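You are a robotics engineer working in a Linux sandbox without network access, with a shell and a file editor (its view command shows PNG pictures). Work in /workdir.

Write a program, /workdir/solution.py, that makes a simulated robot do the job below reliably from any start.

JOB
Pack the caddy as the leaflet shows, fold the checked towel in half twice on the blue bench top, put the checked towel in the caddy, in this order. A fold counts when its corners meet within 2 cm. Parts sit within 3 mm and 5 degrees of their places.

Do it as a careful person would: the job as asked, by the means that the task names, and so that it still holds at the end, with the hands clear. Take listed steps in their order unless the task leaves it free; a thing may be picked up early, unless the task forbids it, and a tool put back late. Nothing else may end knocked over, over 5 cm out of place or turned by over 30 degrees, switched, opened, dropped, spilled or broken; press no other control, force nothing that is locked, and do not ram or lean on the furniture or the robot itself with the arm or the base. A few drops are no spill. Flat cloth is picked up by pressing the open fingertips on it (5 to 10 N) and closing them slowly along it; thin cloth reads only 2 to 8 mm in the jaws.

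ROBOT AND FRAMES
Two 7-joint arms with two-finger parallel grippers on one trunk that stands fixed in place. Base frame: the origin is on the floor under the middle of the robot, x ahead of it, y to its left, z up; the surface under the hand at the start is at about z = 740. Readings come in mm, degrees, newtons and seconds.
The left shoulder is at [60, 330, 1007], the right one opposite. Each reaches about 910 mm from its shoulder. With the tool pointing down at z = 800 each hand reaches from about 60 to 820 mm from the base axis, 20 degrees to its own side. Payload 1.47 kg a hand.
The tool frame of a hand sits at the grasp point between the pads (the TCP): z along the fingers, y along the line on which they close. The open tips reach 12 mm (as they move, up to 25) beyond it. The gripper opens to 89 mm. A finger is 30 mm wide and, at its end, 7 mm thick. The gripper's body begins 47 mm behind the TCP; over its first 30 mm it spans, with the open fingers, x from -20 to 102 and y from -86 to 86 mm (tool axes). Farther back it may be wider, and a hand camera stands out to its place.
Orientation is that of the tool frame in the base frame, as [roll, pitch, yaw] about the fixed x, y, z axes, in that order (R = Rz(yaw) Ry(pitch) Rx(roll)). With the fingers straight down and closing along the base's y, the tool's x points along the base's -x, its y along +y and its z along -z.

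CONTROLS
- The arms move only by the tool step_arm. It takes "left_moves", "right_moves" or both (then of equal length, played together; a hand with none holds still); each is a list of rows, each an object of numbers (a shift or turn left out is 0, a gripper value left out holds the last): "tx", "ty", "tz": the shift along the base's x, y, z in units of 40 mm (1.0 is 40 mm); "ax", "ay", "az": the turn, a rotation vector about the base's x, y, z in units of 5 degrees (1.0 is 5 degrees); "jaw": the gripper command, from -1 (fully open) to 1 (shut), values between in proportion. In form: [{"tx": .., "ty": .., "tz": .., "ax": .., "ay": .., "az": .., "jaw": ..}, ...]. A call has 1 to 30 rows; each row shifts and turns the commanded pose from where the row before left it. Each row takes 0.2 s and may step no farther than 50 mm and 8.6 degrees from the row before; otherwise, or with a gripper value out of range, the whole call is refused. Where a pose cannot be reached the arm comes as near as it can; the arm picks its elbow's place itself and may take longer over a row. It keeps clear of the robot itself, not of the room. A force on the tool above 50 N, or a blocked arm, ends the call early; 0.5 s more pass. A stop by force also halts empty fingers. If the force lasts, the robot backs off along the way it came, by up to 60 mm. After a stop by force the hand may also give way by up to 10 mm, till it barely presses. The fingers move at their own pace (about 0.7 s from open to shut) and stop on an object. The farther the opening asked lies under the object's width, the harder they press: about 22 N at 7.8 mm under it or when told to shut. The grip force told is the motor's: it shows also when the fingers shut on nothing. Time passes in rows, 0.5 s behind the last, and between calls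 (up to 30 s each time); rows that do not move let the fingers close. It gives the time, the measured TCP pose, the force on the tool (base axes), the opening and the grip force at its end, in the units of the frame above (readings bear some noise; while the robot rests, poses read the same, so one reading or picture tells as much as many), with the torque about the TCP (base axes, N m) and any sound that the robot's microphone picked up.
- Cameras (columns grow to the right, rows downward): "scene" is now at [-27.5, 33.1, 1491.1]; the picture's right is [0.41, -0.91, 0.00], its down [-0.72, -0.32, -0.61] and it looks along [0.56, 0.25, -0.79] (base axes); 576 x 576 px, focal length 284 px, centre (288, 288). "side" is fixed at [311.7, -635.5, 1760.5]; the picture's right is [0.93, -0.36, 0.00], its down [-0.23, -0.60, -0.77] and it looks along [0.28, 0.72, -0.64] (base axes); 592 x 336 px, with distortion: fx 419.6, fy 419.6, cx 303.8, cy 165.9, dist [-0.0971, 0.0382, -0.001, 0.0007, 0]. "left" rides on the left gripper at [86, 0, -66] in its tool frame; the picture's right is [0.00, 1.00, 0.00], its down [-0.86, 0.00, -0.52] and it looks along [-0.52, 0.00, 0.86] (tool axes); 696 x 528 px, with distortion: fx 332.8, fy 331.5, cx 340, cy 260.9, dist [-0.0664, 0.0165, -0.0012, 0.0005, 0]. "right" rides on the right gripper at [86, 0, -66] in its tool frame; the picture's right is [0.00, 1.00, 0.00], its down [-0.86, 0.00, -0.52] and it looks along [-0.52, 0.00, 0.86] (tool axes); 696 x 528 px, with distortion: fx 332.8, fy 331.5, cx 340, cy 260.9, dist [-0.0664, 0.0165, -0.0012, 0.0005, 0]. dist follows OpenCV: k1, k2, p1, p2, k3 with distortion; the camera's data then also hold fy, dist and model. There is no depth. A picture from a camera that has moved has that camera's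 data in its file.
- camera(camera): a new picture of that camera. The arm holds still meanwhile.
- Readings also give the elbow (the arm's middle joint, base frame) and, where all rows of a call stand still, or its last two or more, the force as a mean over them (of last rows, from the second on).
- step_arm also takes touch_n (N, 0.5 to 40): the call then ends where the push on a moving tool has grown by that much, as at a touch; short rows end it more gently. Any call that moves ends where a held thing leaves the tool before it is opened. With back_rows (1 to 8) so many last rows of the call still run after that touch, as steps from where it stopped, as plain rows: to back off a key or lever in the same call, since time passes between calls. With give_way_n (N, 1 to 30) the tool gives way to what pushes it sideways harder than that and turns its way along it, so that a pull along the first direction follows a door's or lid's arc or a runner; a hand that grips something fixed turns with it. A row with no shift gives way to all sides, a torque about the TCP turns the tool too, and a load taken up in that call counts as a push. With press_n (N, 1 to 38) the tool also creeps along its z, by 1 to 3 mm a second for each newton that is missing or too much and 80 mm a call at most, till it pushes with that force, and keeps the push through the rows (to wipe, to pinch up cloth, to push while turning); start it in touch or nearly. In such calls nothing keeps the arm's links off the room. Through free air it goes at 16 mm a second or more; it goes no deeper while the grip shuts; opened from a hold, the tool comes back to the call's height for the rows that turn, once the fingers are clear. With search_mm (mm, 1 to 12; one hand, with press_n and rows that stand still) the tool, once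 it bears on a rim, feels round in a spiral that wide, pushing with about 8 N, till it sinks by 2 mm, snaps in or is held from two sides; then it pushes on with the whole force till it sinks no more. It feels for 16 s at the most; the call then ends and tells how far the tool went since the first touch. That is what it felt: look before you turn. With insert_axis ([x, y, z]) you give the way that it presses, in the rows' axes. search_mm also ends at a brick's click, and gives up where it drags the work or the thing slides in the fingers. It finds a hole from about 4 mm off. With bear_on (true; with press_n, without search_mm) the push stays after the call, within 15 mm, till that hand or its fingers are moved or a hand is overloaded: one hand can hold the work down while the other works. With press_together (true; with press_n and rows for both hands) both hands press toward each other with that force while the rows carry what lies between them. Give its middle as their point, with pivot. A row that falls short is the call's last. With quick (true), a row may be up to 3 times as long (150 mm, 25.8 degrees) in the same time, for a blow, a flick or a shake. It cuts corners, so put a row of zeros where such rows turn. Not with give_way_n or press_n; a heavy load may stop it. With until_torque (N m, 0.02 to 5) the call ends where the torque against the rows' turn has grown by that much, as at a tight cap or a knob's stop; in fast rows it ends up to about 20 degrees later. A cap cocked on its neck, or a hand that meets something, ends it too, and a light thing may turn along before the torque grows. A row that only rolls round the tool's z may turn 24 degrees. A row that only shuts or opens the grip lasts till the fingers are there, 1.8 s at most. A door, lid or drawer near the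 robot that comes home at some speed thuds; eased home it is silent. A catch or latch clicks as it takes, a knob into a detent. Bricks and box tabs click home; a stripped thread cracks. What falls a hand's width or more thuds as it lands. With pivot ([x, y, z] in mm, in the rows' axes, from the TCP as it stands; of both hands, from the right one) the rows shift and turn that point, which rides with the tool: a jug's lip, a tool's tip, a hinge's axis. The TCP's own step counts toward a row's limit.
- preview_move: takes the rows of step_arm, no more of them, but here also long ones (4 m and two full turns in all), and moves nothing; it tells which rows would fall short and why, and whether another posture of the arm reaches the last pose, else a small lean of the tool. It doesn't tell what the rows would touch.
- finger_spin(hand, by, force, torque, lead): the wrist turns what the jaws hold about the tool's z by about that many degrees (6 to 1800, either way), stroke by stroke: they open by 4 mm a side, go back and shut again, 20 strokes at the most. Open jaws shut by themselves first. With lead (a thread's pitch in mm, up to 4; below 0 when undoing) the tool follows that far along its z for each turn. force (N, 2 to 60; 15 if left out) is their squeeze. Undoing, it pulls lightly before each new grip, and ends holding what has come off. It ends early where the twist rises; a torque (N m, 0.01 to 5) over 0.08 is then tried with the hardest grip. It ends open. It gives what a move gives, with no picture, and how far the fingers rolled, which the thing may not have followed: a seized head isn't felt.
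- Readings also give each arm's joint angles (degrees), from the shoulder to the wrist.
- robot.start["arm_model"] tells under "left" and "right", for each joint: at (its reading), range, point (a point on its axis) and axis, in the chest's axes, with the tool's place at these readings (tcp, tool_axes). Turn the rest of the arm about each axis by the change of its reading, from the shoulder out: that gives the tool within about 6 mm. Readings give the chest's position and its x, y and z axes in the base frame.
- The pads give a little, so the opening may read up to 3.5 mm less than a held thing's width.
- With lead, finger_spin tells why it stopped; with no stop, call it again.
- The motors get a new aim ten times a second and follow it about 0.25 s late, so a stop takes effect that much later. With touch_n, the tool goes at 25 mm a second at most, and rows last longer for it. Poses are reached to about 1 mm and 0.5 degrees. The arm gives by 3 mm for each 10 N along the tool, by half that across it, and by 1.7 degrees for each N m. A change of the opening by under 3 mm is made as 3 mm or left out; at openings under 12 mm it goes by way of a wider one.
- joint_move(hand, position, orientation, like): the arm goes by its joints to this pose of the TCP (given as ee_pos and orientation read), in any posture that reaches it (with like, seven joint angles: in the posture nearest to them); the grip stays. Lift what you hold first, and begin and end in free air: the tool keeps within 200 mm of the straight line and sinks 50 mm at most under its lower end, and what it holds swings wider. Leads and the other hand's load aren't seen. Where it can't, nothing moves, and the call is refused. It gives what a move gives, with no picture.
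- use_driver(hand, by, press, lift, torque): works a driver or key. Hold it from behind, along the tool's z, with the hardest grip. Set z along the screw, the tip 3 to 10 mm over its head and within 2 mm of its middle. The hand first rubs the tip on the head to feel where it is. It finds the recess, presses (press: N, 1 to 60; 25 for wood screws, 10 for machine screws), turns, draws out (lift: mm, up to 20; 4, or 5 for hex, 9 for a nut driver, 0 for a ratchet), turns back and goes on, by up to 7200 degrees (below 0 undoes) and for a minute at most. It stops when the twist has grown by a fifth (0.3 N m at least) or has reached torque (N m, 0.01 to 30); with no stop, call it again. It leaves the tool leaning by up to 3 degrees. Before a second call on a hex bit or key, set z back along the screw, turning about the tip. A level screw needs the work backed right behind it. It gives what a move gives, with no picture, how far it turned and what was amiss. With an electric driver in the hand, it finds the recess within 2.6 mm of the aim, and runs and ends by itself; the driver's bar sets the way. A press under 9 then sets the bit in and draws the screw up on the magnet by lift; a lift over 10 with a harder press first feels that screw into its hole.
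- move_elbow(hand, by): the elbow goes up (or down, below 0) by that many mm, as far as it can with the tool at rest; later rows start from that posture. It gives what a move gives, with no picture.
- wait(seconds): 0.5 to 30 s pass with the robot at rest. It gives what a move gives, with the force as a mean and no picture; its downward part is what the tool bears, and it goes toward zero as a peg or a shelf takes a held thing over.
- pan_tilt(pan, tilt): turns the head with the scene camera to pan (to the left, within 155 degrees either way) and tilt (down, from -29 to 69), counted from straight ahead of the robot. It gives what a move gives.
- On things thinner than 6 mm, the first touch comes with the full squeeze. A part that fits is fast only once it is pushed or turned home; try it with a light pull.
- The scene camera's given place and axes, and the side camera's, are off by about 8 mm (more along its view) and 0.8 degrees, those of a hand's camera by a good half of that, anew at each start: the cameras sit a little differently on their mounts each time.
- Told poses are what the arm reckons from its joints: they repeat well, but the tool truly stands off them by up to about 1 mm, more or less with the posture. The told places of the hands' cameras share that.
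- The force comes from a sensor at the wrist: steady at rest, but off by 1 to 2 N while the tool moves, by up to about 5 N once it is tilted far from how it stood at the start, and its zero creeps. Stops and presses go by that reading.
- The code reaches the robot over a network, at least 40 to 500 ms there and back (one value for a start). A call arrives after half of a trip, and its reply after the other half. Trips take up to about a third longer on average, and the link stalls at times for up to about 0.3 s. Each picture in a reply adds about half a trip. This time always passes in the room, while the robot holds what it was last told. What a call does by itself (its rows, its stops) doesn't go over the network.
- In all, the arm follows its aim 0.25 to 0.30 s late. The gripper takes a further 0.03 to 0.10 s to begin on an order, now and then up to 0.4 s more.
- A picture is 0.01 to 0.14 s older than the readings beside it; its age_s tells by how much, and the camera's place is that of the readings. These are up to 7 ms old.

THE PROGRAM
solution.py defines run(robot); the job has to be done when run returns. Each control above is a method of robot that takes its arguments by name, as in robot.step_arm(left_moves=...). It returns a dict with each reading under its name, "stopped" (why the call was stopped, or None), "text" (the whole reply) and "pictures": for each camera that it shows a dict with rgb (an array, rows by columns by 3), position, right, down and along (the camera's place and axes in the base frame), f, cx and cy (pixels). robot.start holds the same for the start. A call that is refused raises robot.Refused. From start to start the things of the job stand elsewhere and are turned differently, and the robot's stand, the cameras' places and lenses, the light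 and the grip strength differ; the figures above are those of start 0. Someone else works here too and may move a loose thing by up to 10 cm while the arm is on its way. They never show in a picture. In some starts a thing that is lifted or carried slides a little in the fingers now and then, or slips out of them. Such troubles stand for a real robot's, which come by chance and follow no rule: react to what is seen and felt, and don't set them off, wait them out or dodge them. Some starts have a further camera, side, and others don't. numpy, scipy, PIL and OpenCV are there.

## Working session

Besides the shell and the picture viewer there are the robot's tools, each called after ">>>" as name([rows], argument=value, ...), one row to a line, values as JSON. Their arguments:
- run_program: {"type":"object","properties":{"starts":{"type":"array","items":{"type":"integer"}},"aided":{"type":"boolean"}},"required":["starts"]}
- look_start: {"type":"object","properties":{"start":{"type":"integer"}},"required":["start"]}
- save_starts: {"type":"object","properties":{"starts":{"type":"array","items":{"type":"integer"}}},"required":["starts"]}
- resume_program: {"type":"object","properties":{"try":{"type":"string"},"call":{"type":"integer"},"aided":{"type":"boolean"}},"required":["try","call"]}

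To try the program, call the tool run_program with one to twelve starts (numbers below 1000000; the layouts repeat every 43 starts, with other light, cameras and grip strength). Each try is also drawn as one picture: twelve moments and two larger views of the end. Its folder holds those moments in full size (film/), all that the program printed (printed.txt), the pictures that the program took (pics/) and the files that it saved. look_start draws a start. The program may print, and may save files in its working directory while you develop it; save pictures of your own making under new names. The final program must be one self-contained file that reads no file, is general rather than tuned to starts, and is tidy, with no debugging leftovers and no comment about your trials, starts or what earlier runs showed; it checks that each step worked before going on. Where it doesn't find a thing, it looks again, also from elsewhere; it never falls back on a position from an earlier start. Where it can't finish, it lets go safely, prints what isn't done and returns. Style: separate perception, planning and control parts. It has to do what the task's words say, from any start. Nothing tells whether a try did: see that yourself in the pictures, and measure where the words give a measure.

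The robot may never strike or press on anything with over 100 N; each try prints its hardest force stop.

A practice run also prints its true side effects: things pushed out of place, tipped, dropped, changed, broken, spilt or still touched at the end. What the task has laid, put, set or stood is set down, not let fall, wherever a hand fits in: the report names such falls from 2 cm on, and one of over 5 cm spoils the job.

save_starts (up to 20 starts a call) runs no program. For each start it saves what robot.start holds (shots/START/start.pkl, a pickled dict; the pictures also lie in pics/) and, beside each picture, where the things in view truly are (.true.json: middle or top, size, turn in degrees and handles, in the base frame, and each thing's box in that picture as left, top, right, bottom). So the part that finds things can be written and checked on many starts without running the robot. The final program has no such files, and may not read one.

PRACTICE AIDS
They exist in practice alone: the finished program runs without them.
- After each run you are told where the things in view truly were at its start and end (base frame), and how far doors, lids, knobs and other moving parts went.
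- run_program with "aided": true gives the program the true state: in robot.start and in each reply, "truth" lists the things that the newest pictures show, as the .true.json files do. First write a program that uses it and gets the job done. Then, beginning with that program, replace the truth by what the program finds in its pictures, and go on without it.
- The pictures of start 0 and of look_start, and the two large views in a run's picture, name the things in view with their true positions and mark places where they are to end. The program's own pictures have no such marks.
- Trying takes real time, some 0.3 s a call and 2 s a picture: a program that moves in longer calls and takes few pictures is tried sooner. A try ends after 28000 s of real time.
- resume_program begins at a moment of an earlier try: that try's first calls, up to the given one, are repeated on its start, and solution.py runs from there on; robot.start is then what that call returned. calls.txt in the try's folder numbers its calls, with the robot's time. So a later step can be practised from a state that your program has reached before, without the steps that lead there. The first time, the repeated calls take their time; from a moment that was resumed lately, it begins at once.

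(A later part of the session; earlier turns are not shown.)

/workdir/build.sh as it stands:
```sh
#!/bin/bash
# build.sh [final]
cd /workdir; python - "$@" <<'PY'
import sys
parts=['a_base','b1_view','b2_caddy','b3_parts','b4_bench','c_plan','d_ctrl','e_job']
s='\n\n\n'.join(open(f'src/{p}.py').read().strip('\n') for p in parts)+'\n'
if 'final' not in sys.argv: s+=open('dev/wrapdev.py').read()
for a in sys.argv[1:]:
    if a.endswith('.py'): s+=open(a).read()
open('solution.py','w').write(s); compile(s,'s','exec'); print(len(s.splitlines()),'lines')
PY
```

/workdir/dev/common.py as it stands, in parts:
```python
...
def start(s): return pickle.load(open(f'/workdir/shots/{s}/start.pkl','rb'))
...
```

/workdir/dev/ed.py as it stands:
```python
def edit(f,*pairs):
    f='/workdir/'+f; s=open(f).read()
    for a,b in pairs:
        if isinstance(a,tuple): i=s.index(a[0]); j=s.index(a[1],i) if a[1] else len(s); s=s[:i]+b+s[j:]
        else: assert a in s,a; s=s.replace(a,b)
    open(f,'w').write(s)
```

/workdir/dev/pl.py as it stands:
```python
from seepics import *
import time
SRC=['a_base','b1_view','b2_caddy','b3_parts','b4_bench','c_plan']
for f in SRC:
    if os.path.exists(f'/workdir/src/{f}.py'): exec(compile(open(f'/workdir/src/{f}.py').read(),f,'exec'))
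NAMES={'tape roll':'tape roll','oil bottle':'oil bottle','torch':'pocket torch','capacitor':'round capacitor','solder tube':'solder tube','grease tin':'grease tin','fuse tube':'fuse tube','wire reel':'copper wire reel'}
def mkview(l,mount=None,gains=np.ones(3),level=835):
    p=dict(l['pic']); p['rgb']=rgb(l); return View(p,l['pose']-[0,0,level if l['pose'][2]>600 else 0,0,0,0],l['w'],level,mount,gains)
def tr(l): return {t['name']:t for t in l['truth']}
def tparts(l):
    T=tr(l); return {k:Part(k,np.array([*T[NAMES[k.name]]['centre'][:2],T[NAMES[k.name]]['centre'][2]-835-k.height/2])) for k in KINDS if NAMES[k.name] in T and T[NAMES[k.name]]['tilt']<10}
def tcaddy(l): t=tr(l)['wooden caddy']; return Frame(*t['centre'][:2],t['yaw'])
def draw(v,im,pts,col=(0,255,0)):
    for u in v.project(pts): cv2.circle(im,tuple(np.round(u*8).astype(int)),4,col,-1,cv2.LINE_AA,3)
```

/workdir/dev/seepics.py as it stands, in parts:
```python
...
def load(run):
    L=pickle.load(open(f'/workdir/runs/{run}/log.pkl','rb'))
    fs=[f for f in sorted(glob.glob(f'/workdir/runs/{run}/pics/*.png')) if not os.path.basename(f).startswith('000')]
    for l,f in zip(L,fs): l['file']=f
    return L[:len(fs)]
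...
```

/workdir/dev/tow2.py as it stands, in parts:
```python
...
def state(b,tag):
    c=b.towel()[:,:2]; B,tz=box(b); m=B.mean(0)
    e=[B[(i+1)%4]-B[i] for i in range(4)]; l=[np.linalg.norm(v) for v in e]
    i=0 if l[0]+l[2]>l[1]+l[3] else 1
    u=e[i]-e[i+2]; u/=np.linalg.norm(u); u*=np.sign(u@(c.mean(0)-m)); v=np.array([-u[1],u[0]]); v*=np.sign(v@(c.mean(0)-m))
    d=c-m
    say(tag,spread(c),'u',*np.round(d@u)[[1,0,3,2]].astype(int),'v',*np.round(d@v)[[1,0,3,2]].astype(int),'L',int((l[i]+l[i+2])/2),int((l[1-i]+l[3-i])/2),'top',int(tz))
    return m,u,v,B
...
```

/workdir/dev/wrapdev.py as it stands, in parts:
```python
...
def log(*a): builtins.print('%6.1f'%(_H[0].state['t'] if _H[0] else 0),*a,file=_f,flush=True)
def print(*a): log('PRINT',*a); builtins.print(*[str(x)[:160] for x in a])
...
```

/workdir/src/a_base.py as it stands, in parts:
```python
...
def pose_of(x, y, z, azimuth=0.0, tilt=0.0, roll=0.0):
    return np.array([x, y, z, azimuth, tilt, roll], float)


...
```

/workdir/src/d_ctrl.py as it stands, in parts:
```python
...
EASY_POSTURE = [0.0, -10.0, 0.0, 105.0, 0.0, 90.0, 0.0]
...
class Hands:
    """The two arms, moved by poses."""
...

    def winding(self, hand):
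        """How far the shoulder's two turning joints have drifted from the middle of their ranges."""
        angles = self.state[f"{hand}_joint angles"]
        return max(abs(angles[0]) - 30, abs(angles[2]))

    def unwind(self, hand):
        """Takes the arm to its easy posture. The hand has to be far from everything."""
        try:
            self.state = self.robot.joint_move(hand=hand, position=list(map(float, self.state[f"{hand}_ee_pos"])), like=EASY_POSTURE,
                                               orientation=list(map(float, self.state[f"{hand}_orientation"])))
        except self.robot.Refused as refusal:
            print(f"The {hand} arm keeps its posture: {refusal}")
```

```bash
cd /workdir/runs; f() { sed 's/(left hand): //; s/; the commanded.*//; s/ F \[[^]]*\]//' | grep -v 'search_part\|refine_part\|note_packed\|fit_caddy\|follow_parts\|PIC' | cut -c1-170; }; echo == 35; grep -B12 -m1 'PRINT corner failed solder' 043_start35/log.txt | f; echo ...; grep -B12 -A6 -m1 'PRINT corner failed grease' 043_start35/log.txt | f; echo == 34;  grep -B8 -A26 -m1 'PRINT Packing the solder' 043_start34/log.txt | f
```

```text
== 35
 320.7 > transfer ((sold@[651.1, 293.2, 0.0] [639.2, 293.9, 59.2, -3.6, 68.0, 0.0] [407.9, 920.8, 0.0] 187.89 90))
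 326.1    . l 17 [638.2, 293.2, 118.6, -3.9, 68.0, 0.1] w 40.3 0.1 q [122, -48, -102, 140, 28, -58, -59] E [225, 493, 1193] 
 326.1 > take (sold@[651.9, 292.7, 0.0] [639.9, 293.4, 59.2, -3.6, 68.0, 0.0])
 327.6    . l 1 [639.9, 294.1, 111.3, -3.5, 68.1, 0.3] w 40.3 0.1 q [124, -50, -104, 139, 27, -60, -58] E [232, 493, 1187] 
 330.5    . l 11 ('touch_n', 6) [640.5, 292.6, 59.8, -4.1, 68.1, 0.4] w 40.3 0.0 q [129, -58, -112, 138, 18, -65, -58] E [259, 501, 1148] 
 333.9    . l 8 [640.5, 292.6, 59.8, -4.1, 68.1, 0.3] w 22.4 22.9 q [129, -58, -112, 139, 18, -65, -58] E [259, 501, 1148] 
 333.9 > set_down ([385.3, 917.7, 22.8, 187.9, -21.9, 0.0])
 338.0    . l 14 [406.3, 328.3, 323.6, -0.0, 1.8, 0.0] w 22.1 22.8 q [146, -7, -140, 78, 175, -95, -175] E [143, 345, 1292] 
 338.0 PRINT corner failed solder tube Trouble('the left hand did not get to its pose')
...
 403.5 > take (grea@[448.6, 519.2, 0.0] [440.3, 521.3, 51.9, -14.1, 52.0, 0.0])
 404.9    . l 1 [440.1, 521.2, 87.7, -13.8, 51.8, -0.1] w 65.6 0.0 q [52, -38, -98, 132, -154, -23, 87] E [-16, 510, 1232] 
 407.4    . l 8 ('touch_n', 6) [440.0, 521.3, 51.5, -14.0, 52.4, -0.1] w 65.6 0.1 q [56, -44, -105, 134, -151, -18, 78] E [-18, 533, 1210] 
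 409.9    . l 8 [439.9, 521.4, 51.7, -14.0, 52.4, 0.0] w 47.2 22.8 q [56, -43, -105, 134, -151, -18, 78] E [-18, 533, 1210] 
 409.9 > set_down ([378.1, 929.0, 33.0, 187.7, -37.6, 0.0])
 414.1    . l 13 [401.5, 335.0, 323.5, -0.4, 1.5, -0.1] w 47.2 22.9 q [-143, -7, 137, 79, -175, -95, 174] E [139, 316, 1294] 
 414.1 > unwind (left)
 414.1 PRINT The left arm keeps its posture: it found no way there; nothing moved
 415.9    . l 27 [398.8, 383.0, 307.8, 14.8, -1.0, 0.1] w 47.2 23.2 q [-141, -11, 122, 81, -171, -95, 176] E [151, 313, 1290] 
 415.9 PRINT corner failed grease tin Trouble('the left hand did not get to its pose')
 428.1    . l 57 ('touch_n', 3) [398.7, 381.8, 56.9, 14.8, -1.0, 0.1] w 47.2 22.6 q [-125, -34, 96, 121, -142, -62, 146] E [200, 223, 1247] stopped in row 23 the force on
 429.6    . l 3 [398.7, 381.8, 56.7, 14.7, -1.0, 0.1] w 67.2 0.0 q [-125, -34, 96, 121, -142, -62, 146] E [200, 223, 1247] 
 431.6    . l 6 [399.2, 382.6, 170.2, 14.8, -1.0, 0.1] w 67.2 0.0 q [-119, -31, 84, 108, -149, -78, 152] E [176, 228, 1261] 
 431.6 > search_for (grease tin [382.1, 378.6, 283.8])
 433.5    . l 5 [399.6, 334.5, 314.5, 1.1, 0.2, 0.2] w 88.8 0.1 q [-126, -10, 115, 81, -171, -95, 170] E [142, 299, 1291] 
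 434.5    . l 1 [397.9, 332.6, 321.9, 0.6, 0.9, 0.0] w 88.8 0.0 q [-140, -6, 134, 80, -175, -95, 175] E [137, 315, 1294] 
== 34
 424.0    . l 1 [470.7, 634.9, 110.9, 47.2, 75.0, -0.1] w 22.3 25.9 q [-47, 21, 22, 153, 24, -71, -10] E [176, 424, 1264] 
 427.7    . l 19 ('touch_n', 3) [469.4, 631.1, 103.0, 46.7, 75.7, -0.1] w 22.3 26.0 q [-46, 23, 22, 154, 23, -74, -10] E [185, 431, 1257] stopped in row 11 the arm was bl
 430.4    . l 3 ('press_n', 10) ('search_mm', 9) ('insert_axis', [0, 0, -1]) [467.8, 627.4, 104.2, 46.6, 76.4, 0.1] w 22.3 26.7 q [-45, 23, 21, 154, 23, -76, -10] E [187,
 431.6    . l 2 [467.7, 627.4, 104.2, 46.6, 76.4, 0.1] w 22.3 26.5 q [-45, 23, 21, 154, 23, -76, -10] E [187, 431, 1257] 
 431.6    seat False
 431.6 > set_down ([423.5, -53.9, 56.4, -46.6, 75.1, 0.0])
 431.6 PRINT Packing the solder tube: there is no free way for the hand.
 434.2    . l 16 ('touch_n', 3) [469.8, 613.6, 95.3, 46.2, 76.8, 0.0] w 22.3 26.4 q [-43, 26, 22, 154, 24, -79, -9] E [198, 434, 1249] stopped in row 6 the arm was blocke
 435.8    . l 3 [469.9, 613.5, 95.4, 46.2, 76.9, 0.0] w 42.5 0.1 q [-43, 26, 22, 154, 24, -79, -9] E [198, 434, 1249] 
 437.4    . l 4 [469.8, 613.3, 169.8, 46.2, 76.8, 0.0] w 42.5 0.0 q [-43, 6, 23, 157, 30, -63, -11] E [133, 370, 1293] 
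 437.4 > search_for (solder tube [481.5, 641.7, 85.2])
 439.7    . l 8 [463.7, 588.4, 228.3, 71.4, 21.2, 0.1] w 88.9 0.1 q [-43, 19, 27, 80, 154, -72, -121] E [178, 407, 1269] 
 443.4    . l 9 [424.9, 640.1, 226.8, 1.5, 20.9, 0.0] w 88.9 0.1 q [-92, 63, 112, 85, 115, -91, -175] E [100, 584, 1157] 
 443.4    search_for True
 443.4 > transfer ((sold@[483.9, 627.6, 30.0] [483.9, 627.6, 90.9, 35.1, 0.0, 0.0] [484.2, 649.1, 8.0] -3.05 0))
 448.4    . l 9 [400.0, 351.0, 323.9, 0.1, 2.1, -0.2] w 41.0 0.1 q [-56, 8, 61, 80, 173, -94, -176] E [135, 360, 1293] 
 448.4 PRINT Packing the solder tube: the left hand did not get to its pose.
 449.9    . l 3 [400.0, 350.9, 323.9, 0.1, 2.1, -0.2] w 61.2 0.1 q [-56, 8, 61, 80, 173, -94, -176] E [135, 360, 1293] 
 450.8    . l 1 [400.0, 350.9, 323.9, 0.1, 2.1, -0.2] w 61.2 0.0 q [-56, 8, 61, 80, 173, -94, -176] E [135, 360, 1293] 
 450.8 > transfer ((sold@[483.9, 627.6, 30.0] [483.9, 627.6, 90.9, 25.1, 0.0, 0.0] [484.2, 649.1, 8.0] -13.05 0))
 453.7    . l 9 [484.2, 626.5, 152.4, 25.2, -0.2, -0.3] w 41.0 0.1 q [-55, 55, 60, 49, 135, -94, -169] E [244, 512, 1154] 
```

```bash
cd /workdir; python -c "
import pickle
s=pickle.load(open('shots/0/start.pkl','rb'))
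for j in s['arm_model']['left']['joints'] if 'joints' in s['arm_model']['left'] else []: print(j)
print({k:(v if k!='joints' else '') for k,v in s['arm_model']['left'].items()})" | cut -c1-400; sed -n 1,40p dev/kin.py
```

```text
{'at': [-73.24, -24.97, 40.84, 114.74, 16.06, 84.87, 143.34], 'range': [[-175.0, 175.0], [-116.0, 118.0], [-175.0, 175.0], [-3.0, 181.0], [-175.0, 175.0], [-95.0, 178.0], [-175.0, 175.0]], 'point': [[60.0, 330.0, 0.0], [60.0, 330.0, 0.0], [24.3, 211.6, 265.6], [67.6, 236.2, 282.4], [359.5, 426.4, 325.9], [359.5, 426.4, 325.9], [420.5, 471.8, 228.9]], 'axis': [[0.0, 0.0, -1.0], [-0.9575, 0.2884, 0.
from common import *
from scipy.spatial.transform import Rotation as Rot
class Arm:
    def __init__(s,start,hand):
        m=start['arm_model'][hand]; o=np.array(start['chest position'])
        s.at=np.array(m['at']); s.lim=np.array(m['range']); s.pt=np.array(m['point'])+o; s.ax=np.array(m['axis']); s.ax/=np.linalg.norm(s.ax,axis=1)[:,None]
        s.tcp=np.array(m['tcp'])+o; s.R=np.array(m['tool_axes']).T
        s.K=np.array([np.cross(np.eye(3),a) for a in s.ax]); s.K2=s.K@s.K
    def fk(s,q):
        d=np.radians(q-s.at); Rs=np.eye(3)+np.sin(d)[:,None,None]*s.K+(1-np.cos(d))[:,None,None]*s.K2
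        R=np.eye(3); t=np.zeros(3); pts=[]; axs=[]
        for i in range(7):
            pts.append(R@s.pt[i]+t); axs.append(R@s.ax[i])
            t=t+R@(s.pt[i]-Rs[i]@s.pt[i]); R=R@Rs[i]
        return R@s.tcp+t,R@s.R,np.array(pts),np.array(axs)
    def ik(s,p,R,q,n=60):
        q=np.array(q,float)
        for i in range(n):
            t,Q,pts,axs=s.fk(q)
            e=np.r_[(p-t)/300,Rot.from_matrix(R@Q.T).as_rotvec()]
            if np.abs(e).max()<2e-3: return q
            J=np.hstack([np.cross(axs,t-pts)/300,axs]).T
            d=J.T@np.linalg.solve(J@J.T+1e-3*np.eye(6),e); d*=min(1,.4/np.abs(d).max())
            q=np.clip(q+np.degrees(d),s.lim[:,0]+3,s.lim[:,1]-3)
if __name__=='__main__':
    def rot(p): return Rot.from_euler('xyz',[180+p[5],-p[4],p[3]],degrees=True).as_matrix()
    A=Arm(start(0),'left'); rng=np.random.default_rng(0)
    for xe in (180,280):
      for y in (60,130):
        for az,r in ((-90,58),(90,-58)):
            R=rot([0,0,0,az,0,r]); p=np.array([xe-4,y,835])-R[:,2]*24.5
            S=[]
            for k in range(40):
                q=A.ik(p,R,rng.uniform([-150,-60,-90,10,-150,-50,-170],[150,60,90,90,150,150,170]))
                if q is not None:
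                    pts=A.fk(q)[2]; S.append((pts[3,2],q,pts))
            S.sort(key=lambda a:-a[0])
            for z,q,pts in S[:2]: print(xe,y,az,len(S),q.round(),pts[3].round(),pts[4].round())
```

```bash
cd /workdir; grep -n 'joint_move' runs/043_start35/calls.txt | cut -c1-120 | head -5; awk '$0 ~ / 41[0-9]\.| 40[89]\./' runs/043_start35/calls.txt | cut -c1-100 | head; grep -A3 'unwind' runs/043_start3[479]/log.txt | grep -c PRINT;  grep -h -B1 -A1 '> unwind' runs/043_start3[479]/log.txt | grep -o 'q \[[^]]*\]' | paste - - ; cat dev/mkresume.py dev/tail.py
```

```text
37:37 86.7 s joint_move
89:89 197.2 s joint_move
136:136 297.7 s joint_move
161:161 364.7 s joint_move
182 409.9 s step_arm
183 414.1 s step_arm
184 415.9 s step_arm
1
q [25, -25, -17, 107, -7, 96, 8]	q [-5, 7, -8, 122, -6, 81, -11]
q [28, -26, -20, 107, -9, 97, 9]	q [-14, -3, 1, 144, -5, -12, 4]
q [68, -38, -41, 106, -24, 104, 27]	q [-109, -56, 95, 158, 6, -40, 57]
q [0, -23, -1, 107, 0, 96, 0]	q [21, 22, 20, 92, -8, 67, -5]
q [-121, 34, 142, 106, -20, 101, 22]	q [-18, -52, 12, 147, -6, 69, 46]
q [49, -30, -32, 107, -16, 99, 17]	q [18, 40, 13, 70, -10, 56, 5]
q [31, -26, -22, 106, -9, 98, 10]	q [-33, 45, -26, 62, 0, 93, -49]
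q [-15, -24, 10, 107, 4, 96, -5]	q [12, 10, 16, 107, -4, 63, 2]
q [54, -32, -35, 106, -18, 101, 20]	q [-29, -6, -14, 113, -19, 59, 53]
q [109, 40, -138, 105, 26, 105, -29]	q [-11, -6, -50, 111, 11, 58, -46]
q [39, -28, -27, 107, -12, 98, 14]	q [-8, 28, 51, 109, -138, 12, 118]
q [-124, 33, 144, 106, -19, 101, 21]	q [-10, -10, -49, 114, 7, 57, -45]
q [35, -26, -24, 106, -11, 98, 12]	q [-36, 40, -33, 61, 27, 111, -76]
q [-55, -32, 36, 106, 18, 100, -20]	q [-26, 48, -22, 66, -14, 92, -52]
q [33, -26, -23, 107, -10, 98, 11]	q [-29, -2, -17, 108, -17, 59, 51]
q [-26, -25, 18, 107, 8, 97, -8]	q [-26, 47, -22, 67, -14, 91, -52]
q [32, -26, -22, 107, -10, 98, 11]	q [-29, -2, -18, 108, -17, 59, 51]
from pl import *
import re,sys
tab=[]
for f in sorted(sum((glob.glob(f'/workdir/runs/{a}') for a in sys.argv[2:]),[])):
    run=f.split('/')[-1]; L=load(run); txt=open(f+'/log.txt').read()
    idx=[i for i,l in enumerate(L) if l['tag']==sys.argv[1]]
    if not idx: continue
    l=L[idx[-1]]; corner=eval(re.findall(r'find_bench_corner (\[.*\])',txt)[-1]); leaf=eval(re.findall(r'find_leaflet \([\d.]+ F(\(.*?\))',txt)[-1])
    caddy=eval(re.findall(r'fit_caddy \(F(\(.*?\))',txt)[-1])
    calls=[c for c in open(f+'/calls.txt') if 'camera' in c]
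    print(run,calls[idx[-1]].strip()[:40],l['t'])
    tab.append(dict(t=l['t'],pos=l['pose'][:2].tolist(),mount=l['mount'].tolist(),gains=l['gains'].tolist(),corner=corner,leaf=leaf,caddy=caddy))
open('/workdir/dev/tab.py','w').write('TAB='+repr(tab)+'''
def restore(robot):
    H=Hands(robot); _H[0]=H; K=Lookout(H); r=min(TAB,key=lambda r:abs(r['t']-H.state['t'])+length(H.pose('left')[:2]-r['pos']))
    K.mount=np.array(r['mount']); K.gains[:]=r['gains']; S=K.scene; S.corner=np.array(r['corner']); S.leaflet=Frame(*r['leaf']); S.caddy=Frame(*r['caddy']); S.packed[:]=KINDS
    F=Folder(H,K); F.flat_size=np.array([279.,357.]); return H,K,S,F
''')
_run2=run
def run(robot):
    try: _run2(robot)
    except Exception as e: log(traceback.format_exc()); builtins.print('EXC',repr(e)[:200],[f.name for f in traceback.extract_tb(e.__traceback__)][-3:])
```

```bash
cd /workdir; cat > dev/exp5.py <<'EOF'


def run(robot):
    H=Hands(robot); _H[0]=H
    def q(): return np.round(H.state['left_joint angles']).astype(int).tolist()
    def jm(p,like):
        try:
            H.state=robot.joint_move(hand='left',position=[float(p[0]),float(p[1]),float(p[2]+835)],orientation=[float(180+p[5]),float(-p[4]),float(p[3])],like=[float(x) for x in like]); builtins.print('ok',p.tolist(),q(),H.state['t']); return True
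        except robot.Refused as e: builtins.print('refused',p.tolist(),like,str(e)[:60]); return False
    builtins.print(q())
    c=q()
    for p,like in ((pose_of(400,330,300),EASY_POSTURE),(pose_of(480,250,330,0,45),EASY_POSTURE),(pose_of(480,250,380,0,70),EASY_POSTURE),
                   (pose_of(480,250,330,0,45),[0,-10,0]+c[3:]),(pose_of(480,250,330,0,45),EASY_POSTURE),(pose_of(400,330,330),EASY_POSTURE)):
        jm(p,like)
EOF
./build.sh dev/exp5.py
```

```text
1854 lines
```

>>> resume_program(try="043_start35", call=183)

```text
start 35: the program ran to its end; ended at 417 s after 7 calls; force stops 2, the hardest at 50 N; side effects: cd grease is still touched; picture: runs/044_start35/film.png
truly, at the start (base frame, mm): wooden caddy middle [393.0, 738.0, 861.0], turned 98.0 degrees; oil bottle middle [361.0, -8.0, 890.0], turned -118.0 degrees; tape roll middle [576.0, 243.0, 844.0], turned -107.0 degrees; round capacitor middle [528.0, 433.0, 869.0], turned 52.0 degrees; pocket torch middle [572.0, 493.0, 890.0], turned 87.0 degrees; grease tin middle [448.0, 519.0, 858.0], turned -25.0 degrees; solder tube middle [652.0, 293.0, 872.0], turned 142.0 degrees; copper wire reel middle [637.0, 27.0, 860.0], turned 35.0 degrees; fuse tube middle [423.0, 21.0, 862.0], turned 174.0 degrees; checked towel middle [327.0, 222.0, 836.0], its own corners [[193.0, 39.0, 836.0], [472.0, 50.0, 836.0], [453.0, 404.0, 836.0], [183.0, 395.0, 836.0]], 99% lying open; blue bench top top [585.0, 445.0, 835.0], turned -90.0 degrees; caddy top [450.0, 746.0, 843.0], turned 98.0 degrees; caddy leaflet middle [740.0, 585.0, 968.0], turned -96.0 degrees; run capacitor middle [481.0, -228.0, 749.0], turned -82.0 degrees
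truly, at the end (base frame, mm): wooden caddy middle [393.0, 737.0, 861.0], turned 98.0 degrees; oil bottle middle [281.0, 627.0, 898.0], turned 13.0 degrees; tape roll middle [272.0, 690.0, 874.0], turned -27.0 degrees; round capacitor middle [263.0, 752.0, 877.0], turned -6.0 degrees; pocket torch middle [255.0, 813.0, 898.0], turned 47.0 degrees; grease tin middle [385.0, 335.0, 1134.0], turned -17.0 degrees; solder tube middle [332.0, 698.0, 880.0], turned -50.0 degrees; copper wire reel middle [637.0, 27.0, 860.0], turned 35.0 degrees; fuse tube middle [423.0, 21.0, 862.0], turned 174.0 degrees; checked towel middle [327.0, 222.0, 836.0], its own corners [[193.0, 39.0, 836.0], [472.0, 50.0, 836.0], [453.0, 404.0, 836.0], [183.0, 395.0, 836.0]], 99% lying open; blue bench top top [585.0, 445.0, 835.0], turned -90.0 degrees; caddy top [450.0, 745.0, 843.0], turned 98.0 degrees; open fan base middle [540.0, -440.0, 775.0], turned -90.0 degrees
[-143, -7, 137, 79, -175, -95, 174]
refused [400.0, 330.0, 300.0, 0.0, 0.0, 0.0] [0.0, -10.0, 0.0, 105.0, 0.0, 90.0, 0.0] it found no way there; nothing moved
refused [480.0, 250.0, 330.0, 0.0, 45.0, 0.0] [0.0, -10.0, 0.0, 105.0, 0.0, 90.0, 0.0] it found no way there; nothing moved
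refused [480.0, 250.0, 380.0, 0.0, 70.0, 0.0] [0.0, -10.0, 0.0, 105.0, 0.0, 90.0, 0.0] it found no way there; nothing moved
refused [480.0, 250.0, 330.0, 0.0, 45.0, 0.0] [0, -10, 0, 79, -175, -95, 174] it found no way there; nothing moved
refused [480.0, 250.0, 330.0, 0.0, 45.0, 0.0] [0.0, -10.0, 0.0, 105.0, 0.0, 90.0, 0.0] it found no way there; nothing moved
refused [400.0, 330.0, 330.0, 0.0, 0.0, 0.0] [0.0, -10.0, 0.0, 105.0, 0.0, 90.0, 0.0] it found no way there; nothing moved
```

```bash
cd /workdir/dev; cat > /tmp/e9.py <<'EOF'
from ed import edit
edit('src/d_ctrl.py',
(('    def winding(',None),'''    def winding(self, hand):
        """How far the joints that turn along the arm have drifted from the middle of their ranges."""
        angles = self.state[f"{hand}_joint angles"]
        return max(abs(angles[0]) - 30, abs(angles[2]), abs(angles[4]) - 30)

    def tool_at(self, hand, angles):
        """The tool's position and orientation, as the robot reads them, at these joint angles."""
        model, chest = self.robot.start["arm_model"][hand], np.array(self.state["chest axes"]).T
        position, axes = np.array(model["tcp"]), np.array(model["tool_axes"]).T
        for change, point, axis in list(zip(angles - model["at"], model["point"], model["axis"]))[::-1]:
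            turn = Rotation.from_rotvec(change * np.array(axis), degrees=True).as_matrix()
            position, axes = point + turn @ (position - point), turn @ axes
        return self.state["chest position"] + chest @ position, Rotation.from_matrix(chest @ axes).as_euler("xyz", degrees=True)

    def swing(self, hand, position, orientation, like):
        """Moves by the joints. Tells whether that could be done."""
        try:
            self.state = self.robot.joint_move(hand=hand, position=list(map(float, position)),
                                               orientation=list(map(float, orientation)), like=list(map(float, like)))
        except self.robot.Refused:
            return False
        return True

    def unwind(self, hand):
        """Takes the arm to its easy posture, at once or by stages. The hand has to be far from everything."""
        rest = self.state[f"{hand}_ee_pos"], self.state[f"{hand}_orientation"]
        for angles in np.linspace(self.state[f"{hand}_joint angles"], EASY_POSTURE, 7)[1:]:
            if self.swing(hand, *rest, EASY_POSTURE):
                return
            self.swing(hand, *self.tool_at(hand, angles), angles)
        self.swing(hand, *rest, EASY_POSTURE)
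'''))
EOF
./py /tmp/e9.py; cd ..; cat > dev/exp5.py <<'EOF'


def run(robot):
    H=Hands(robot); _H[0]=H; sw=Hands.swing
    builtins.print([k for k in H.state if 'chest' in k],'arm_model' in robot.start)
    if 'arm_model' not in robot.start: robot.start['arm_model']=MODEL
    def swing(s,h,p,o,l):
        r=sw(s,h,p,o,l); builtins.print(r,np.round(p).tolist(),np.round(s.state['left_joint angles']).astype(int).tolist(),s.state['t']); return r
    Hands.swing=swing
    H.unwind('left')
EOF
python -c "
import pickle
print('MODEL='+repr(pickle.load(open('shots/0/start.pkl','rb'))['arm_model']))" >> dev/exp5.py; ./build.sh dev/exp5.py
```

```text
1870 lines
```

>>> resume_program(try="043_start35", call=183)

```text
start 35: the program ran to its end; ended at 422 s after 14 calls; force stops 0; side effects: cd grease is still touched; picture: runs/045_start35/film.png
truly, at the start (base frame, mm): wooden caddy middle [393.0, 738.0, 861.0], turned 98.0 degrees; oil bottle middle [361.0, -8.0, 890.0], turned -118.0 degrees; tape roll middle [576.0, 243.0, 844.0], turned -107.0 degrees; round capacitor middle [528.0, 433.0, 869.0], turned 52.0 degrees; pocket torch middle [572.0, 493.0, 890.0], turned 87.0 degrees; grease tin middle [448.0, 519.0, 858.0], turned -25.0 degrees; solder tube middle [652.0, 293.0, 872.0], turned 142.0 degrees; copper wire reel middle [637.0, 27.0, 860.0], turned 35.0 degrees; fuse tube middle [423.0, 21.0, 862.0], turned 174.0 degrees; checked towel middle [327.0, 222.0, 836.0], its own corners [[193.0, 39.0, 836.0], [472.0, 50.0, 836.0], [453.0, 404.0, 836.0], [183.0, 395.0, 836.0]], 99% lying open; blue bench top top [585.0, 445.0, 835.0], turned -90.0 degrees; caddy top [450.0, 746.0, 843.0], turned 98.0 degrees; caddy leaflet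 middle [740.0, 585.0, 968.0], turned -96.0 degrees; run capacitor middle [481.0, -228.0, 749.0], turned -82.0 degrees
truly, at the end (base frame, mm): wooden caddy middle [393.0, 737.0, 861.0], turned 98.0 degrees; round capacitor middle [263.0, 752.0, 877.0], turned -6.0 degrees; pocket torch middle [255.0, 813.0, 898.0], turned 47.0 degrees; grease tin middle [653.0, 149.0, 1258.0], turned -39.0 degrees; copper wire reel middle [637.0, 27.0, 860.0], turned 35.0 degrees; fuse tube middle [423.0, 21.0, 862.0], turned 174.0 degrees; checked towel middle [327.0, 222.0, 836.0], its own corners [[193.0, 39.0, 836.0], [472.0, 50.0, 836.0], [453.0, 404.0, 836.0], [183.0, 395.0, 836.0]], 99% lying open; blue bench top top [585.0, 445.0, 835.0], turned -90.0 degrees; caddy top [450.0, 745.0, 843.0], turned 98.0 degrees; open fan base middle [540.0, -440.0, 775.0], turned -90.0 degrees
['chest position', 'chest axes'] True
False [402.0, 335.0, 1158.0] [-143, -7, 137, 79, -175, -95, 174] 415.3
True [531.0, 209.0, 1171.0] [-113, -9, 106, 84, -143, -65, 143] 417.4
False [402.0, 335.0, 1158.0] [-113, -9, 106, 84, -143, -65, 143] 417.4
True [635.0, 156.0, 1281.0] [-94, -10, 88, 89, -112, -35, 113] 419.2
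False [402.0, 335.0, 1158.0] [-94, -10, 88, 89, -112, -35, 113] 419.2
False [688.0, 229.0, 1380.0] [-94, -10, 88, 89, -112, -35, 113] 419.2
False [402.0, 335.0, 1158.0] [-94, -10, 88, 89, -112, -35, 113] 419.2
False [675.0, 361.0, 1357.0] [-94, -10, 88, 89, -112, -35, 113] 419.2
False [402.0, 335.0, 1158.0] [-94, -10, 88, 89, -112, -35, 113] 419.2
False [597.0, 414.0, 1218.0] [-94, -10, 88, 89, -112, -35, 113] 419.2
False [402.0, 335.0, 1158.0] [-94, -10, 88, 89, -112, -35, 113] 419.2
False [463.0, 330.0, 1099.0] [-94, -10, 88, 89, -112, -35, 113] 419.2
False [402.0, 335.0, 1158.0] [-94, -10, 88, 89, -112, -35, 113] 419.2
```

```bash
cd /workdir; cat > dev/exp5.py <<'EOF'


def run(robot):
    H=Hands(robot); _H[0]=H
    def go(q):
        q=np.array(q,float); p,o=H.tool_at('left',q); r=H.swing('left',p,o,q); builtins.print(r,np.round(p).astype(int).tolist(),np.round(H.state['left_joint angles']).astype(int).tolist()); return r
    go([-113,-9,106,84,-143,-65,143])
    go([-60,-15,60,100,-143,-50,143])
    go([0,-25,0,110,-143,-40,143])
    go([0,-25,0,115,-112,-30,112])
    go([0,-25,0,115,-87,-5,87])
    go([0,-25,0,115,-60,25,60])
    go([0,-20,0,110,-30,55,30])
    go(EASY_POSTURE)
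    go([0,-10,0,80,0,-20,0])
    builtins.print(robot.preview_move(left_moves=[{'tz':5.0},{'tz':5.0},{'tz':5.0}])['text'][:400])
EOF
./build.sh dev/exp5.py
```

```text
1875 lines
```

>>> resume_program(try="043_start35", call=183)

```text
start 35: the program ran to its end; ended at 424 s after 11 calls; force stops 0; side effects: cd grease is still touched; picture: runs/046_start35/film.png
truly, at the start (base frame, mm): wooden caddy middle [393.0, 738.0, 861.0], turned 98.0 degrees; oil bottle middle [361.0, -8.0, 890.0], turned -118.0 degrees; tape roll middle [576.0, 243.0, 844.0], turned -107.0 degrees; round capacitor middle [528.0, 433.0, 869.0], turned 52.0 degrees; pocket torch middle [572.0, 493.0, 890.0], turned 87.0 degrees; grease tin middle [448.0, 519.0, 858.0], turned -25.0 degrees; solder tube middle [652.0, 293.0, 872.0], turned 142.0 degrees; copper wire reel middle [637.0, 27.0, 860.0], turned 35.0 degrees; fuse tube middle [423.0, 21.0, 862.0], turned 174.0 degrees; checked towel middle [327.0, 222.0, 836.0], its own corners [[193.0, 39.0, 836.0], [472.0, 50.0, 836.0], [453.0, 404.0, 836.0], [183.0, 395.0, 836.0]], 99% lying open; blue bench top top [585.0, 445.0, 835.0], turned -90.0 degrees; caddy top [450.0, 746.0, 843.0], turned 98.0 degrees; caddy leaflet middle [740.0, 585.0, 968.0], turned -96.0 degrees; run capacitor middle [481.0, -228.0, 749.0], turned -82.0 degrees
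truly, at the end (base frame, mm): wooden caddy middle [393.0, 737.0, 861.0], turned 98.0 degrees; oil bottle middle [281.0, 627.0, 898.0], turned 13.0 degrees; tape roll middle [272.0, 690.0, 874.0], turned -27.0 degrees; round capacitor middle [263.0, 752.0, 877.0], turned -6.0 degrees; pocket torch middle [255.0, 813.0, 898.0], turned 47.0 degrees; grease tin middle [519.0, 144.0, 1280.0], turned -38.0 degrees; solder tube middle [332.0, 698.0, 880.0], turned -50.0 degrees; copper wire reel middle [637.0, 27.0, 860.0], turned 35.0 degrees; fuse tube middle [423.0, 21.0, 862.0], turned 174.0 degrees; checked towel middle [327.0, 222.0, 836.0], its own corners [[193.0, 39.0, 836.0], [472.0, 50.0, 836.0], [453.0, 404.0, 836.0], [183.0, 395.0, 836.0]], 99% lying open; blue bench top top [585.0, 445.0, 835.0], turned -90.0 degrees; caddy top [450.0, 745.0, 843.0], turned 98.0 degrees; open fan base middle [540.0, -440.0, 775.0], turned -90.0 degrees
True [528, 204, 1169] [-109, -12, 99, 84, -139, -67, 140]
True [513, 160, 1137] [-62, -16, 61, 100, -141, -51, 142]
True [473, 199, 1241] [-5, -25, 3, 110, -139, -41, 140]
True [502, 154, 1301] [1, -25, -1, 114, -114, -30, 114]
False [565, 233, 1377] [1, -25, -1, 114, -114, -30, 114]
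False [582, 360, 1355] [1, -25, -1, 114, -114, -30, 114]
False [555, 409, 1240] [1, -25, -1, 114, -114, -30, 114]
False [463, 330, 1099] [1, -25, -1, 114, -114, -30, 114]
False [496, 330, 1711] [1, -25, -1, 114, -114, -30, 114]
left hand would fall short: row 1, 2, 3 (row 1: joint 5, 7 at its end (1 is at the shoulder); short by 17.0 mm and 0.0 degrees; no clear posture reaches the last pose from here)
```

```bash
cd /workdir; cat > dev/exp5.py <<'EOF'


def run(robot):
    H=Hands(robot); _H[0]=H
    def go(q):
        q=np.array(q,float); p,o=H.tool_at('left',q); r=H.swing('left',p,o,q); builtins.print(r,np.round(p).astype(int).tolist(),np.round(H.state['left_joint angles']).astype(int).tolist()); return r
    go([-113,-9,106,84,-143,-65,143])
    go([0,-25,0,110,-143,-40,143])
    go([0,-25,0,130,-114,-30,114])
    go([0,-25,0,135,-87,-5,87])
    go([0,-25,0,135,-60,25,60])
    go([0,-20,0,120,-30,55,30])
    go(EASY_POSTURE)
    for z in (1250,1300,1330,1360,1400):
        builtins.print(z,H.swing('left',[500,330,z],[180,-50,0],EASY_POSTURE),end=' ')
EOF
./build.sh dev/exp5.py
```

```text
1874 lines
```

>>> resume_program(try="043_start35", call=183)

```text
start 35: the program ran to its end; ended at 424 s after 13 calls; force stops 0; side effects: cd grease is still touched; picture: runs/047_start35/film.png
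truly, at the start (base frame, mm): wooden caddy middle [393.0, 738.0, 861.0], turned 98.0 degrees; oil bottle middle [361.0, -8.0, 890.0], turned -118.0 degrees; tape roll middle [576.0, 243.0, 844.0], turned -107.0 degrees; round capacitor middle [528.0, 433.0, 869.0], turned 52.0 degrees; pocket torch middle [572.0, 493.0, 890.0], turned 87.0 degrees; grease tin middle [448.0, 519.0, 858.0], turned -25.0 degrees; solder tube middle [652.0, 293.0, 872.0], turned 142.0 degrees; copper wire reel middle [637.0, 27.0, 860.0], turned 35.0 degrees; fuse tube middle [423.0, 21.0, 862.0], turned 174.0 degrees; checked towel middle [327.0, 222.0, 836.0], its own corners [[193.0, 39.0, 836.0], [472.0, 50.0, 836.0], [453.0, 404.0, 836.0], [183.0, 395.0, 836.0]], 99% lying open; blue bench top top [585.0, 445.0, 835.0], turned -90.0 degrees; caddy top [450.0, 746.0, 843.0], turned 98.0 degrees; caddy leaflet middle [740.0, 585.0, 968.0], turned -96.0 degrees; run capacitor middle [481.0, -228.0, 749.0], turned -82.0 degrees
truly, at the end (base frame, mm): wooden caddy middle [393.0, 737.0, 861.0], turned 98.0 degrees; oil bottle middle [281.0, 627.0, 898.0], turned 13.0 degrees; tape roll middle [272.0, 690.0, 874.0], turned -27.0 degrees; round capacitor middle [263.0, 752.0, 877.0], turned -6.0 degrees; pocket torch middle [255.0, 813.0, 898.0], turned 47.0 degrees; grease tin middle [495.0, 147.0, 1136.0], turned -35.0 degrees; solder tube middle [332.0, 698.0, 880.0], turned -50.0 degrees; copper wire reel middle [637.0, 27.0, 860.0], turned 35.0 degrees; fuse tube middle [423.0, 21.0, 862.0], turned 174.0 degrees; checked towel middle [327.0, 222.0, 836.0], its own corners [[193.0, 39.0, 836.0], [472.0, 50.0, 836.0], [453.0, 404.0, 836.0], [183.0, 395.0, 836.0]], 99% lying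 open; blue bench top top [585.0, 445.0, 835.0], turned -90.0 degrees; caddy top [450.0, 745.0, 843.0], turned 98.0 degrees; open fan base middle [540.0, -440.0, 775.0], turned -90.0 degrees
True [528, 204, 1169] [-109, -12, 99, 84, -139, -67, 140]
True [473, 199, 1241] [-5, -25, 3, 110, -140, -41, 140]
True [484, 157, 1161] [-2, -25, 2, 130, -113, -31, 114]
False [558, 233, 1173] [-2, -25, 2, 130, -113, -31, 114]
False [566, 360, 1146] [-2, -25, 2, 130, -113, -31, 114]
False [537, 409, 1147] [-2, -25, 2, 130, -113, -31, 114]
False [463, 330, 1099] [-2, -25, 2, 130, -113, -31, 114]
1250 False 1300 False 1330 False 1360 False 1400 False
```

```bash
cd /workdir; cat > dev/exp5.py <<'EOF'


def run(robot):
    H=Hands(robot); _H[0]=H
    def go(q):
        q=np.array(q,float); p,o=H.tool_at('left',q); r=H.swing('left',p,o,q); builtins.print(r,np.round(p).astype(int).tolist(),np.round(H.state['left_joint angles']).astype(int).tolist()); return r
    go([-113,-9,106,84,-143,-65,143])
    go([0,-25,0,110,-143,-40,143])
    if not go([0,-25,0,120,-143,30,143]):
        go([0,-25,0,130,-100,-35,100])
        go([0,-25,0,130,-50,-35,50])
        go([0,-25,0,130,0,-35,0])
        go([0,-25,0,130,0,30,0])
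    else:
        go([0,-25,0,130,-90,35,90])
        go([0,-25,0,130,-40,35,40])
    go(EASY_POSTURE)
EOF
./build.sh dev/exp5.py
```

```text
1876 lines
```

>>> resume_program(try="043_start35", call=183)

```text
start 35: the program ran to its end; ended at 429 s after 7 calls; force stops 0; side effects: cd grease is still touched; picture: runs/048_start35/film.png
truly, at the start (base frame, mm): wooden caddy middle [393.0, 738.0, 861.0], turned 98.0 degrees; oil bottle middle [361.0, -8.0, 890.0], turned -118.0 degrees; tape roll middle [576.0, 243.0, 844.0], turned -107.0 degrees; round capacitor middle [528.0, 433.0, 869.0], turned 52.0 degrees; pocket torch middle [572.0, 493.0, 890.0], turned 87.0 degrees; grease tin middle [448.0, 519.0, 858.0], turned -25.0 degrees; solder tube middle [652.0, 293.0, 872.0], turned 142.0 degrees; copper wire reel middle [637.0, 27.0, 860.0], turned 35.0 degrees; fuse tube middle [423.0, 21.0, 862.0], turned 174.0 degrees; checked towel middle [327.0, 222.0, 836.0], its own corners [[193.0, 39.0, 836.0], [472.0, 50.0, 836.0], [453.0, 404.0, 836.0], [183.0, 395.0, 836.0]], 99% lying open; blue bench top top [585.0, 445.0, 835.0], turned -90.0 degrees; caddy top [450.0, 746.0, 843.0], turned 98.0 degrees; caddy leaflet middle [740.0, 585.0, 968.0], turned -96.0 degrees; run capacitor middle [481.0, -228.0, 749.0], turned -82.0 degrees
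truly, at the end (base frame, mm): wooden caddy middle [393.0, 737.0, 861.0], turned 98.0 degrees; oil bottle middle [281.0, 627.0, 898.0], turned 13.0 degrees; tape roll middle [272.0, 690.0, 874.0], turned -27.0 degrees; round capacitor middle [263.0, 752.0, 877.0], turned -6.0 degrees; pocket torch middle [255.0, 813.0, 898.0], turned 47.0 degrees; grease tin middle [444.0, 330.0, 1077.0], turned -19.0 degrees; solder tube middle [332.0, 698.0, 880.0], turned -50.0 degrees; copper wire reel middle [637.0, 27.0, 860.0], turned 35.0 degrees; fuse tube middle [423.0, 21.0, 862.0], turned 174.0 degrees; checked towel middle [327.0, 222.0, 836.0], its own corners [[193.0, 39.0, 836.0], [472.0, 50.0, 836.0], [453.0, 404.0, 836.0], [183.0, 395.0, 836.0]], 99% lying open; blue bench top top [585.0, 445.0, 835.0], turned -90.0 degrees; caddy top [450.0, 745.0, 843.0], turned 98.0 degrees; caddy leaflet middle [740.0, 585.0, 968.0], turned -96.0 degrees; open fan base middle [540.0, -440.0, 775.0], turned -90.0 degrees
True [528, 204, 1169] [-109, -12, 99, 84, -139, -67, 140]
True [473, 199, 1241] [-5, -25, 3, 110, -140, -41, 140]
True [586, 364, 1366] [3, -25, -2, 120, -143, 31, 142]
True [572, 409, 1217] [-1, -25, 1, 130, -90, 35, 90]
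True [556, 381, 1159] [-1, -25, 1, 130, -39, 35, 39]
True [463, 330, 1099] [1, -10, -1, 105, 0, 90, 0]
```

```bash
cd /workdir/runs; f() { sed 's/(left hand): //; s/; the commanded.*//; s/ F \[[^]]*\]//; s/ q \[.*E \[[^]]*\]//' | cut -c1-150; }; grep -A17 -m1 'PRINT Packing the torch' 043_start39/log.txt | f; grep -n 'PRINT\|search_for [TF]' 043_start39/log.txt | sed -n 1,60p | cut -c1-60 | paste - - - | cut -c1-200; cat > /tmp/dr.py <<'EOF'
import re,glob,sys
import numpy as np
for f in sorted(glob.glob('/workdir/runs/%s/log.txt'%sys.argv[1])):
    T=open(f).read().splitlines()
    for i,l in enumerate(T):
        if '> drag' in l:
            m=re.search(r'\(\((\w+) ?@(\[[^\]]*\])(?: ax(\[[^\]]*\]))? (\[[^\]]*\]) (\[[^\]]*\])',l); foot,pr,sh=[np.array(eval(m[k])) for k in(2,4,5)]
            rest=T[i+1:i+60]; j=[k for k,x in enumerate(rest) if 'press_n' in x or 'PRINT Pack' in x or 'Traceback' in x][0]
            if 'press_n' not in rest[j]: print(f[-13:-8],m[1],'x',rest[j][7:90]); continue
            n=[x for x in rest[j:] if re.search(r'> (transfer|drag) ',x)]
            mm=re.search(r'\(\((\w+) ?@(\[[^\]]*\])(?: ax(\[[^\]]*\]))?',n[0]) if n else None
            print(f[-13:-8],m[1],pr[4:],'shift',sh[:2],'got',mm and mm[1],mm and (np.array(eval(mm[2]))-foot)[:2].round(),n and n[0].split()[2],re.search(r'F (\[[^\]]*\])',rest[j])[1])
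EOF
python /tmp/dr.py '043*'
```

```text
 244.2 PRINT Packing the torch: stopped in row 17 the arm was blocked
 246.7    . l 23 ('touch_n', 3) [457.6, 677.1, 105.6, -49.1, 69.3, 2.4] w 27.2 26.9 stopped in row 9 the force on the tool changed by as much as was a
 248.2    . l 3 [457.6, 677.1, 105.6, -49.1, 69.3, 2.3] w 46.8 0.1 
 249.6    . l 4 [457.1, 676.3, 170.3, -48.9, 69.3, 2.2] w 46.8 0.0 
 249.6 > search_for (torch [465.9, 667.7, 124.5])
 253.7    . l 17 [450.9, 613.7, 228.2, 74.8, 21.2, -0.2] w 88.8 0.1 
 253.7 PIC 31 search_for
 256.4    . l 9 [409.7, 663.2, 227.1, 4.6, 20.8, 0.3] w 88.8 0.0 
 256.4 PIC 32 search_for
 256.4    fit_caddy (F(355.2,568.3,350.2) -0.12 [] 0.77)
 256.4 > note_packed ((. .) (torch))
 256.4    refine_part (0.47 torc@[481.2, 676.7, 8.0])
 256.4    refine_part (0.29 torc@[467.4, 678.7, 30.0])
 256.4    search_part (0.64 torc@[507.2, 687.4, 0.0])
 256.4    search_part (0.51 torc@[438.7, 659.2, 20.0] ax[0.89, 0.45, 0.0])
 256.4    search_for True
 256.4 > transfer ((torc@[507.2, 687.4, 0.0] [507.2, 687.4, 72.7, 38.6, 0.0, 0.0] [469.4, 676.5, 8.0] 40.24 0))
 259.8    . l 5 [507.0, 687.3, 156.0, 38.7, -0.2, 0.0] w 46.4 0.1 
33:  36.2 PRINT could not corner tape roll	91: 108.7    search_for True	102: 121.3 PRINT cornered oil bottle wall 12
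114: 127.7    search_for True	138: 154.8    search_for True	193: 209.6    search_for True
204: 221.5 PRINT cornered torch wall 12	216: 227.9    search_for True	229: 244.2 PRINT Packing the torch: stopped in row 17 (left 
244: 256.4    search_for True	264: 265.3    search_for True	284: 274.3    search_for True
304: 283.4    search_for True	324: 292.2    search_for True	344: 301.6    search_for True
364: 310.4    search_for True	373: 313.9 PRINT could not corner capacitor	436: 388.3    search_for True
447: 399.0 PRINT cornered solder tube wall 7	462: 405.6    search_for True	465: 409.3 PRINT Packing the solder tube: stopped in row 8 (
472: 421.6 PRINT Packing the solder tube: stopped in row 14 	477: 427.1 PRINT Packing the solder tube: stopped in row 4 (	482: 432.4 PRINT Packing the solder tube: stopped in row 3 (
487: 437.7 PRINT Packing the solder tube: stopped in row 3 (	492: 442.9 PRINT Packing the solder tube: stopped in row 3 (	527: 479.5    search_for True
539: 491.0 PRINT cornered grease tin wall 10	554: 497.2    search_for True	580: 523.6    search_for True
617: 558.5 PRINT could not corner fuse tube	679: 624.4    search_for True	691: 635.8 PRINT cornered wire reel wall 10
706: 642.0    search_for True	732: 667.6    search_for True	762: 693.2 PRINT packed 6
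art34 oil [ 0. 28.] shift [ 0.4 38. ] got oil [-0. 38.] drag [0.7, 0.1, 2.2]
art34 oil [ 0. 28.] shift [  7.5 -62.8] got oil [  2. -16.] drag [1.1, -0.1, 2.3]
art34 oil [0. 0.] shift [  5.8 -47.6] got oil [  6. -48.] transfer [-1.0, 0.9, 2.9]
art34 torc [ 0. 28.] shift [ 0.4 38. ] got torc [-2. 37.] drag [0.9, 0.2, 2.0]
art34 torc [0. 0.] shift [  6.  -40.5] got torc [  6. -39.] transfer [-1.3, 1.5, 4.8]
art34 sold [ 0. 28.] shift [ 0.4 38. ] got sold [-1. 26.] drag [0.7, -0.2, 2.2]
art34 sold [ 0. 14.] shift [  8.2 -35.8] got sold [  8. -33.] transfer [0.6, 1.2, 5.7]
art34 grea [0. 0.] shift [ 0.5 38. ] got grea [-25. -13.] transfer [0.3, -0.1, 3.3]Traceback (most recent call last):
  File "/tmp/dr.py", line 8, in <module>
    rest=T[i+1:i+60]; j=[k for k,x in enumerate(rest) if 'press_n' in x or 'PRINT Pack' in x or 'Traceback' in x][0]
                        ~~~~~~~~~~~~~~~~~~~~~~~~~~~~~~~~~~~~~~~~~~~~~~~~~~~~~~~~~~~~~~~~~~~~~~~~~~~~~~~~~~~~~~~~~^^^
IndexError: list index out of range
```

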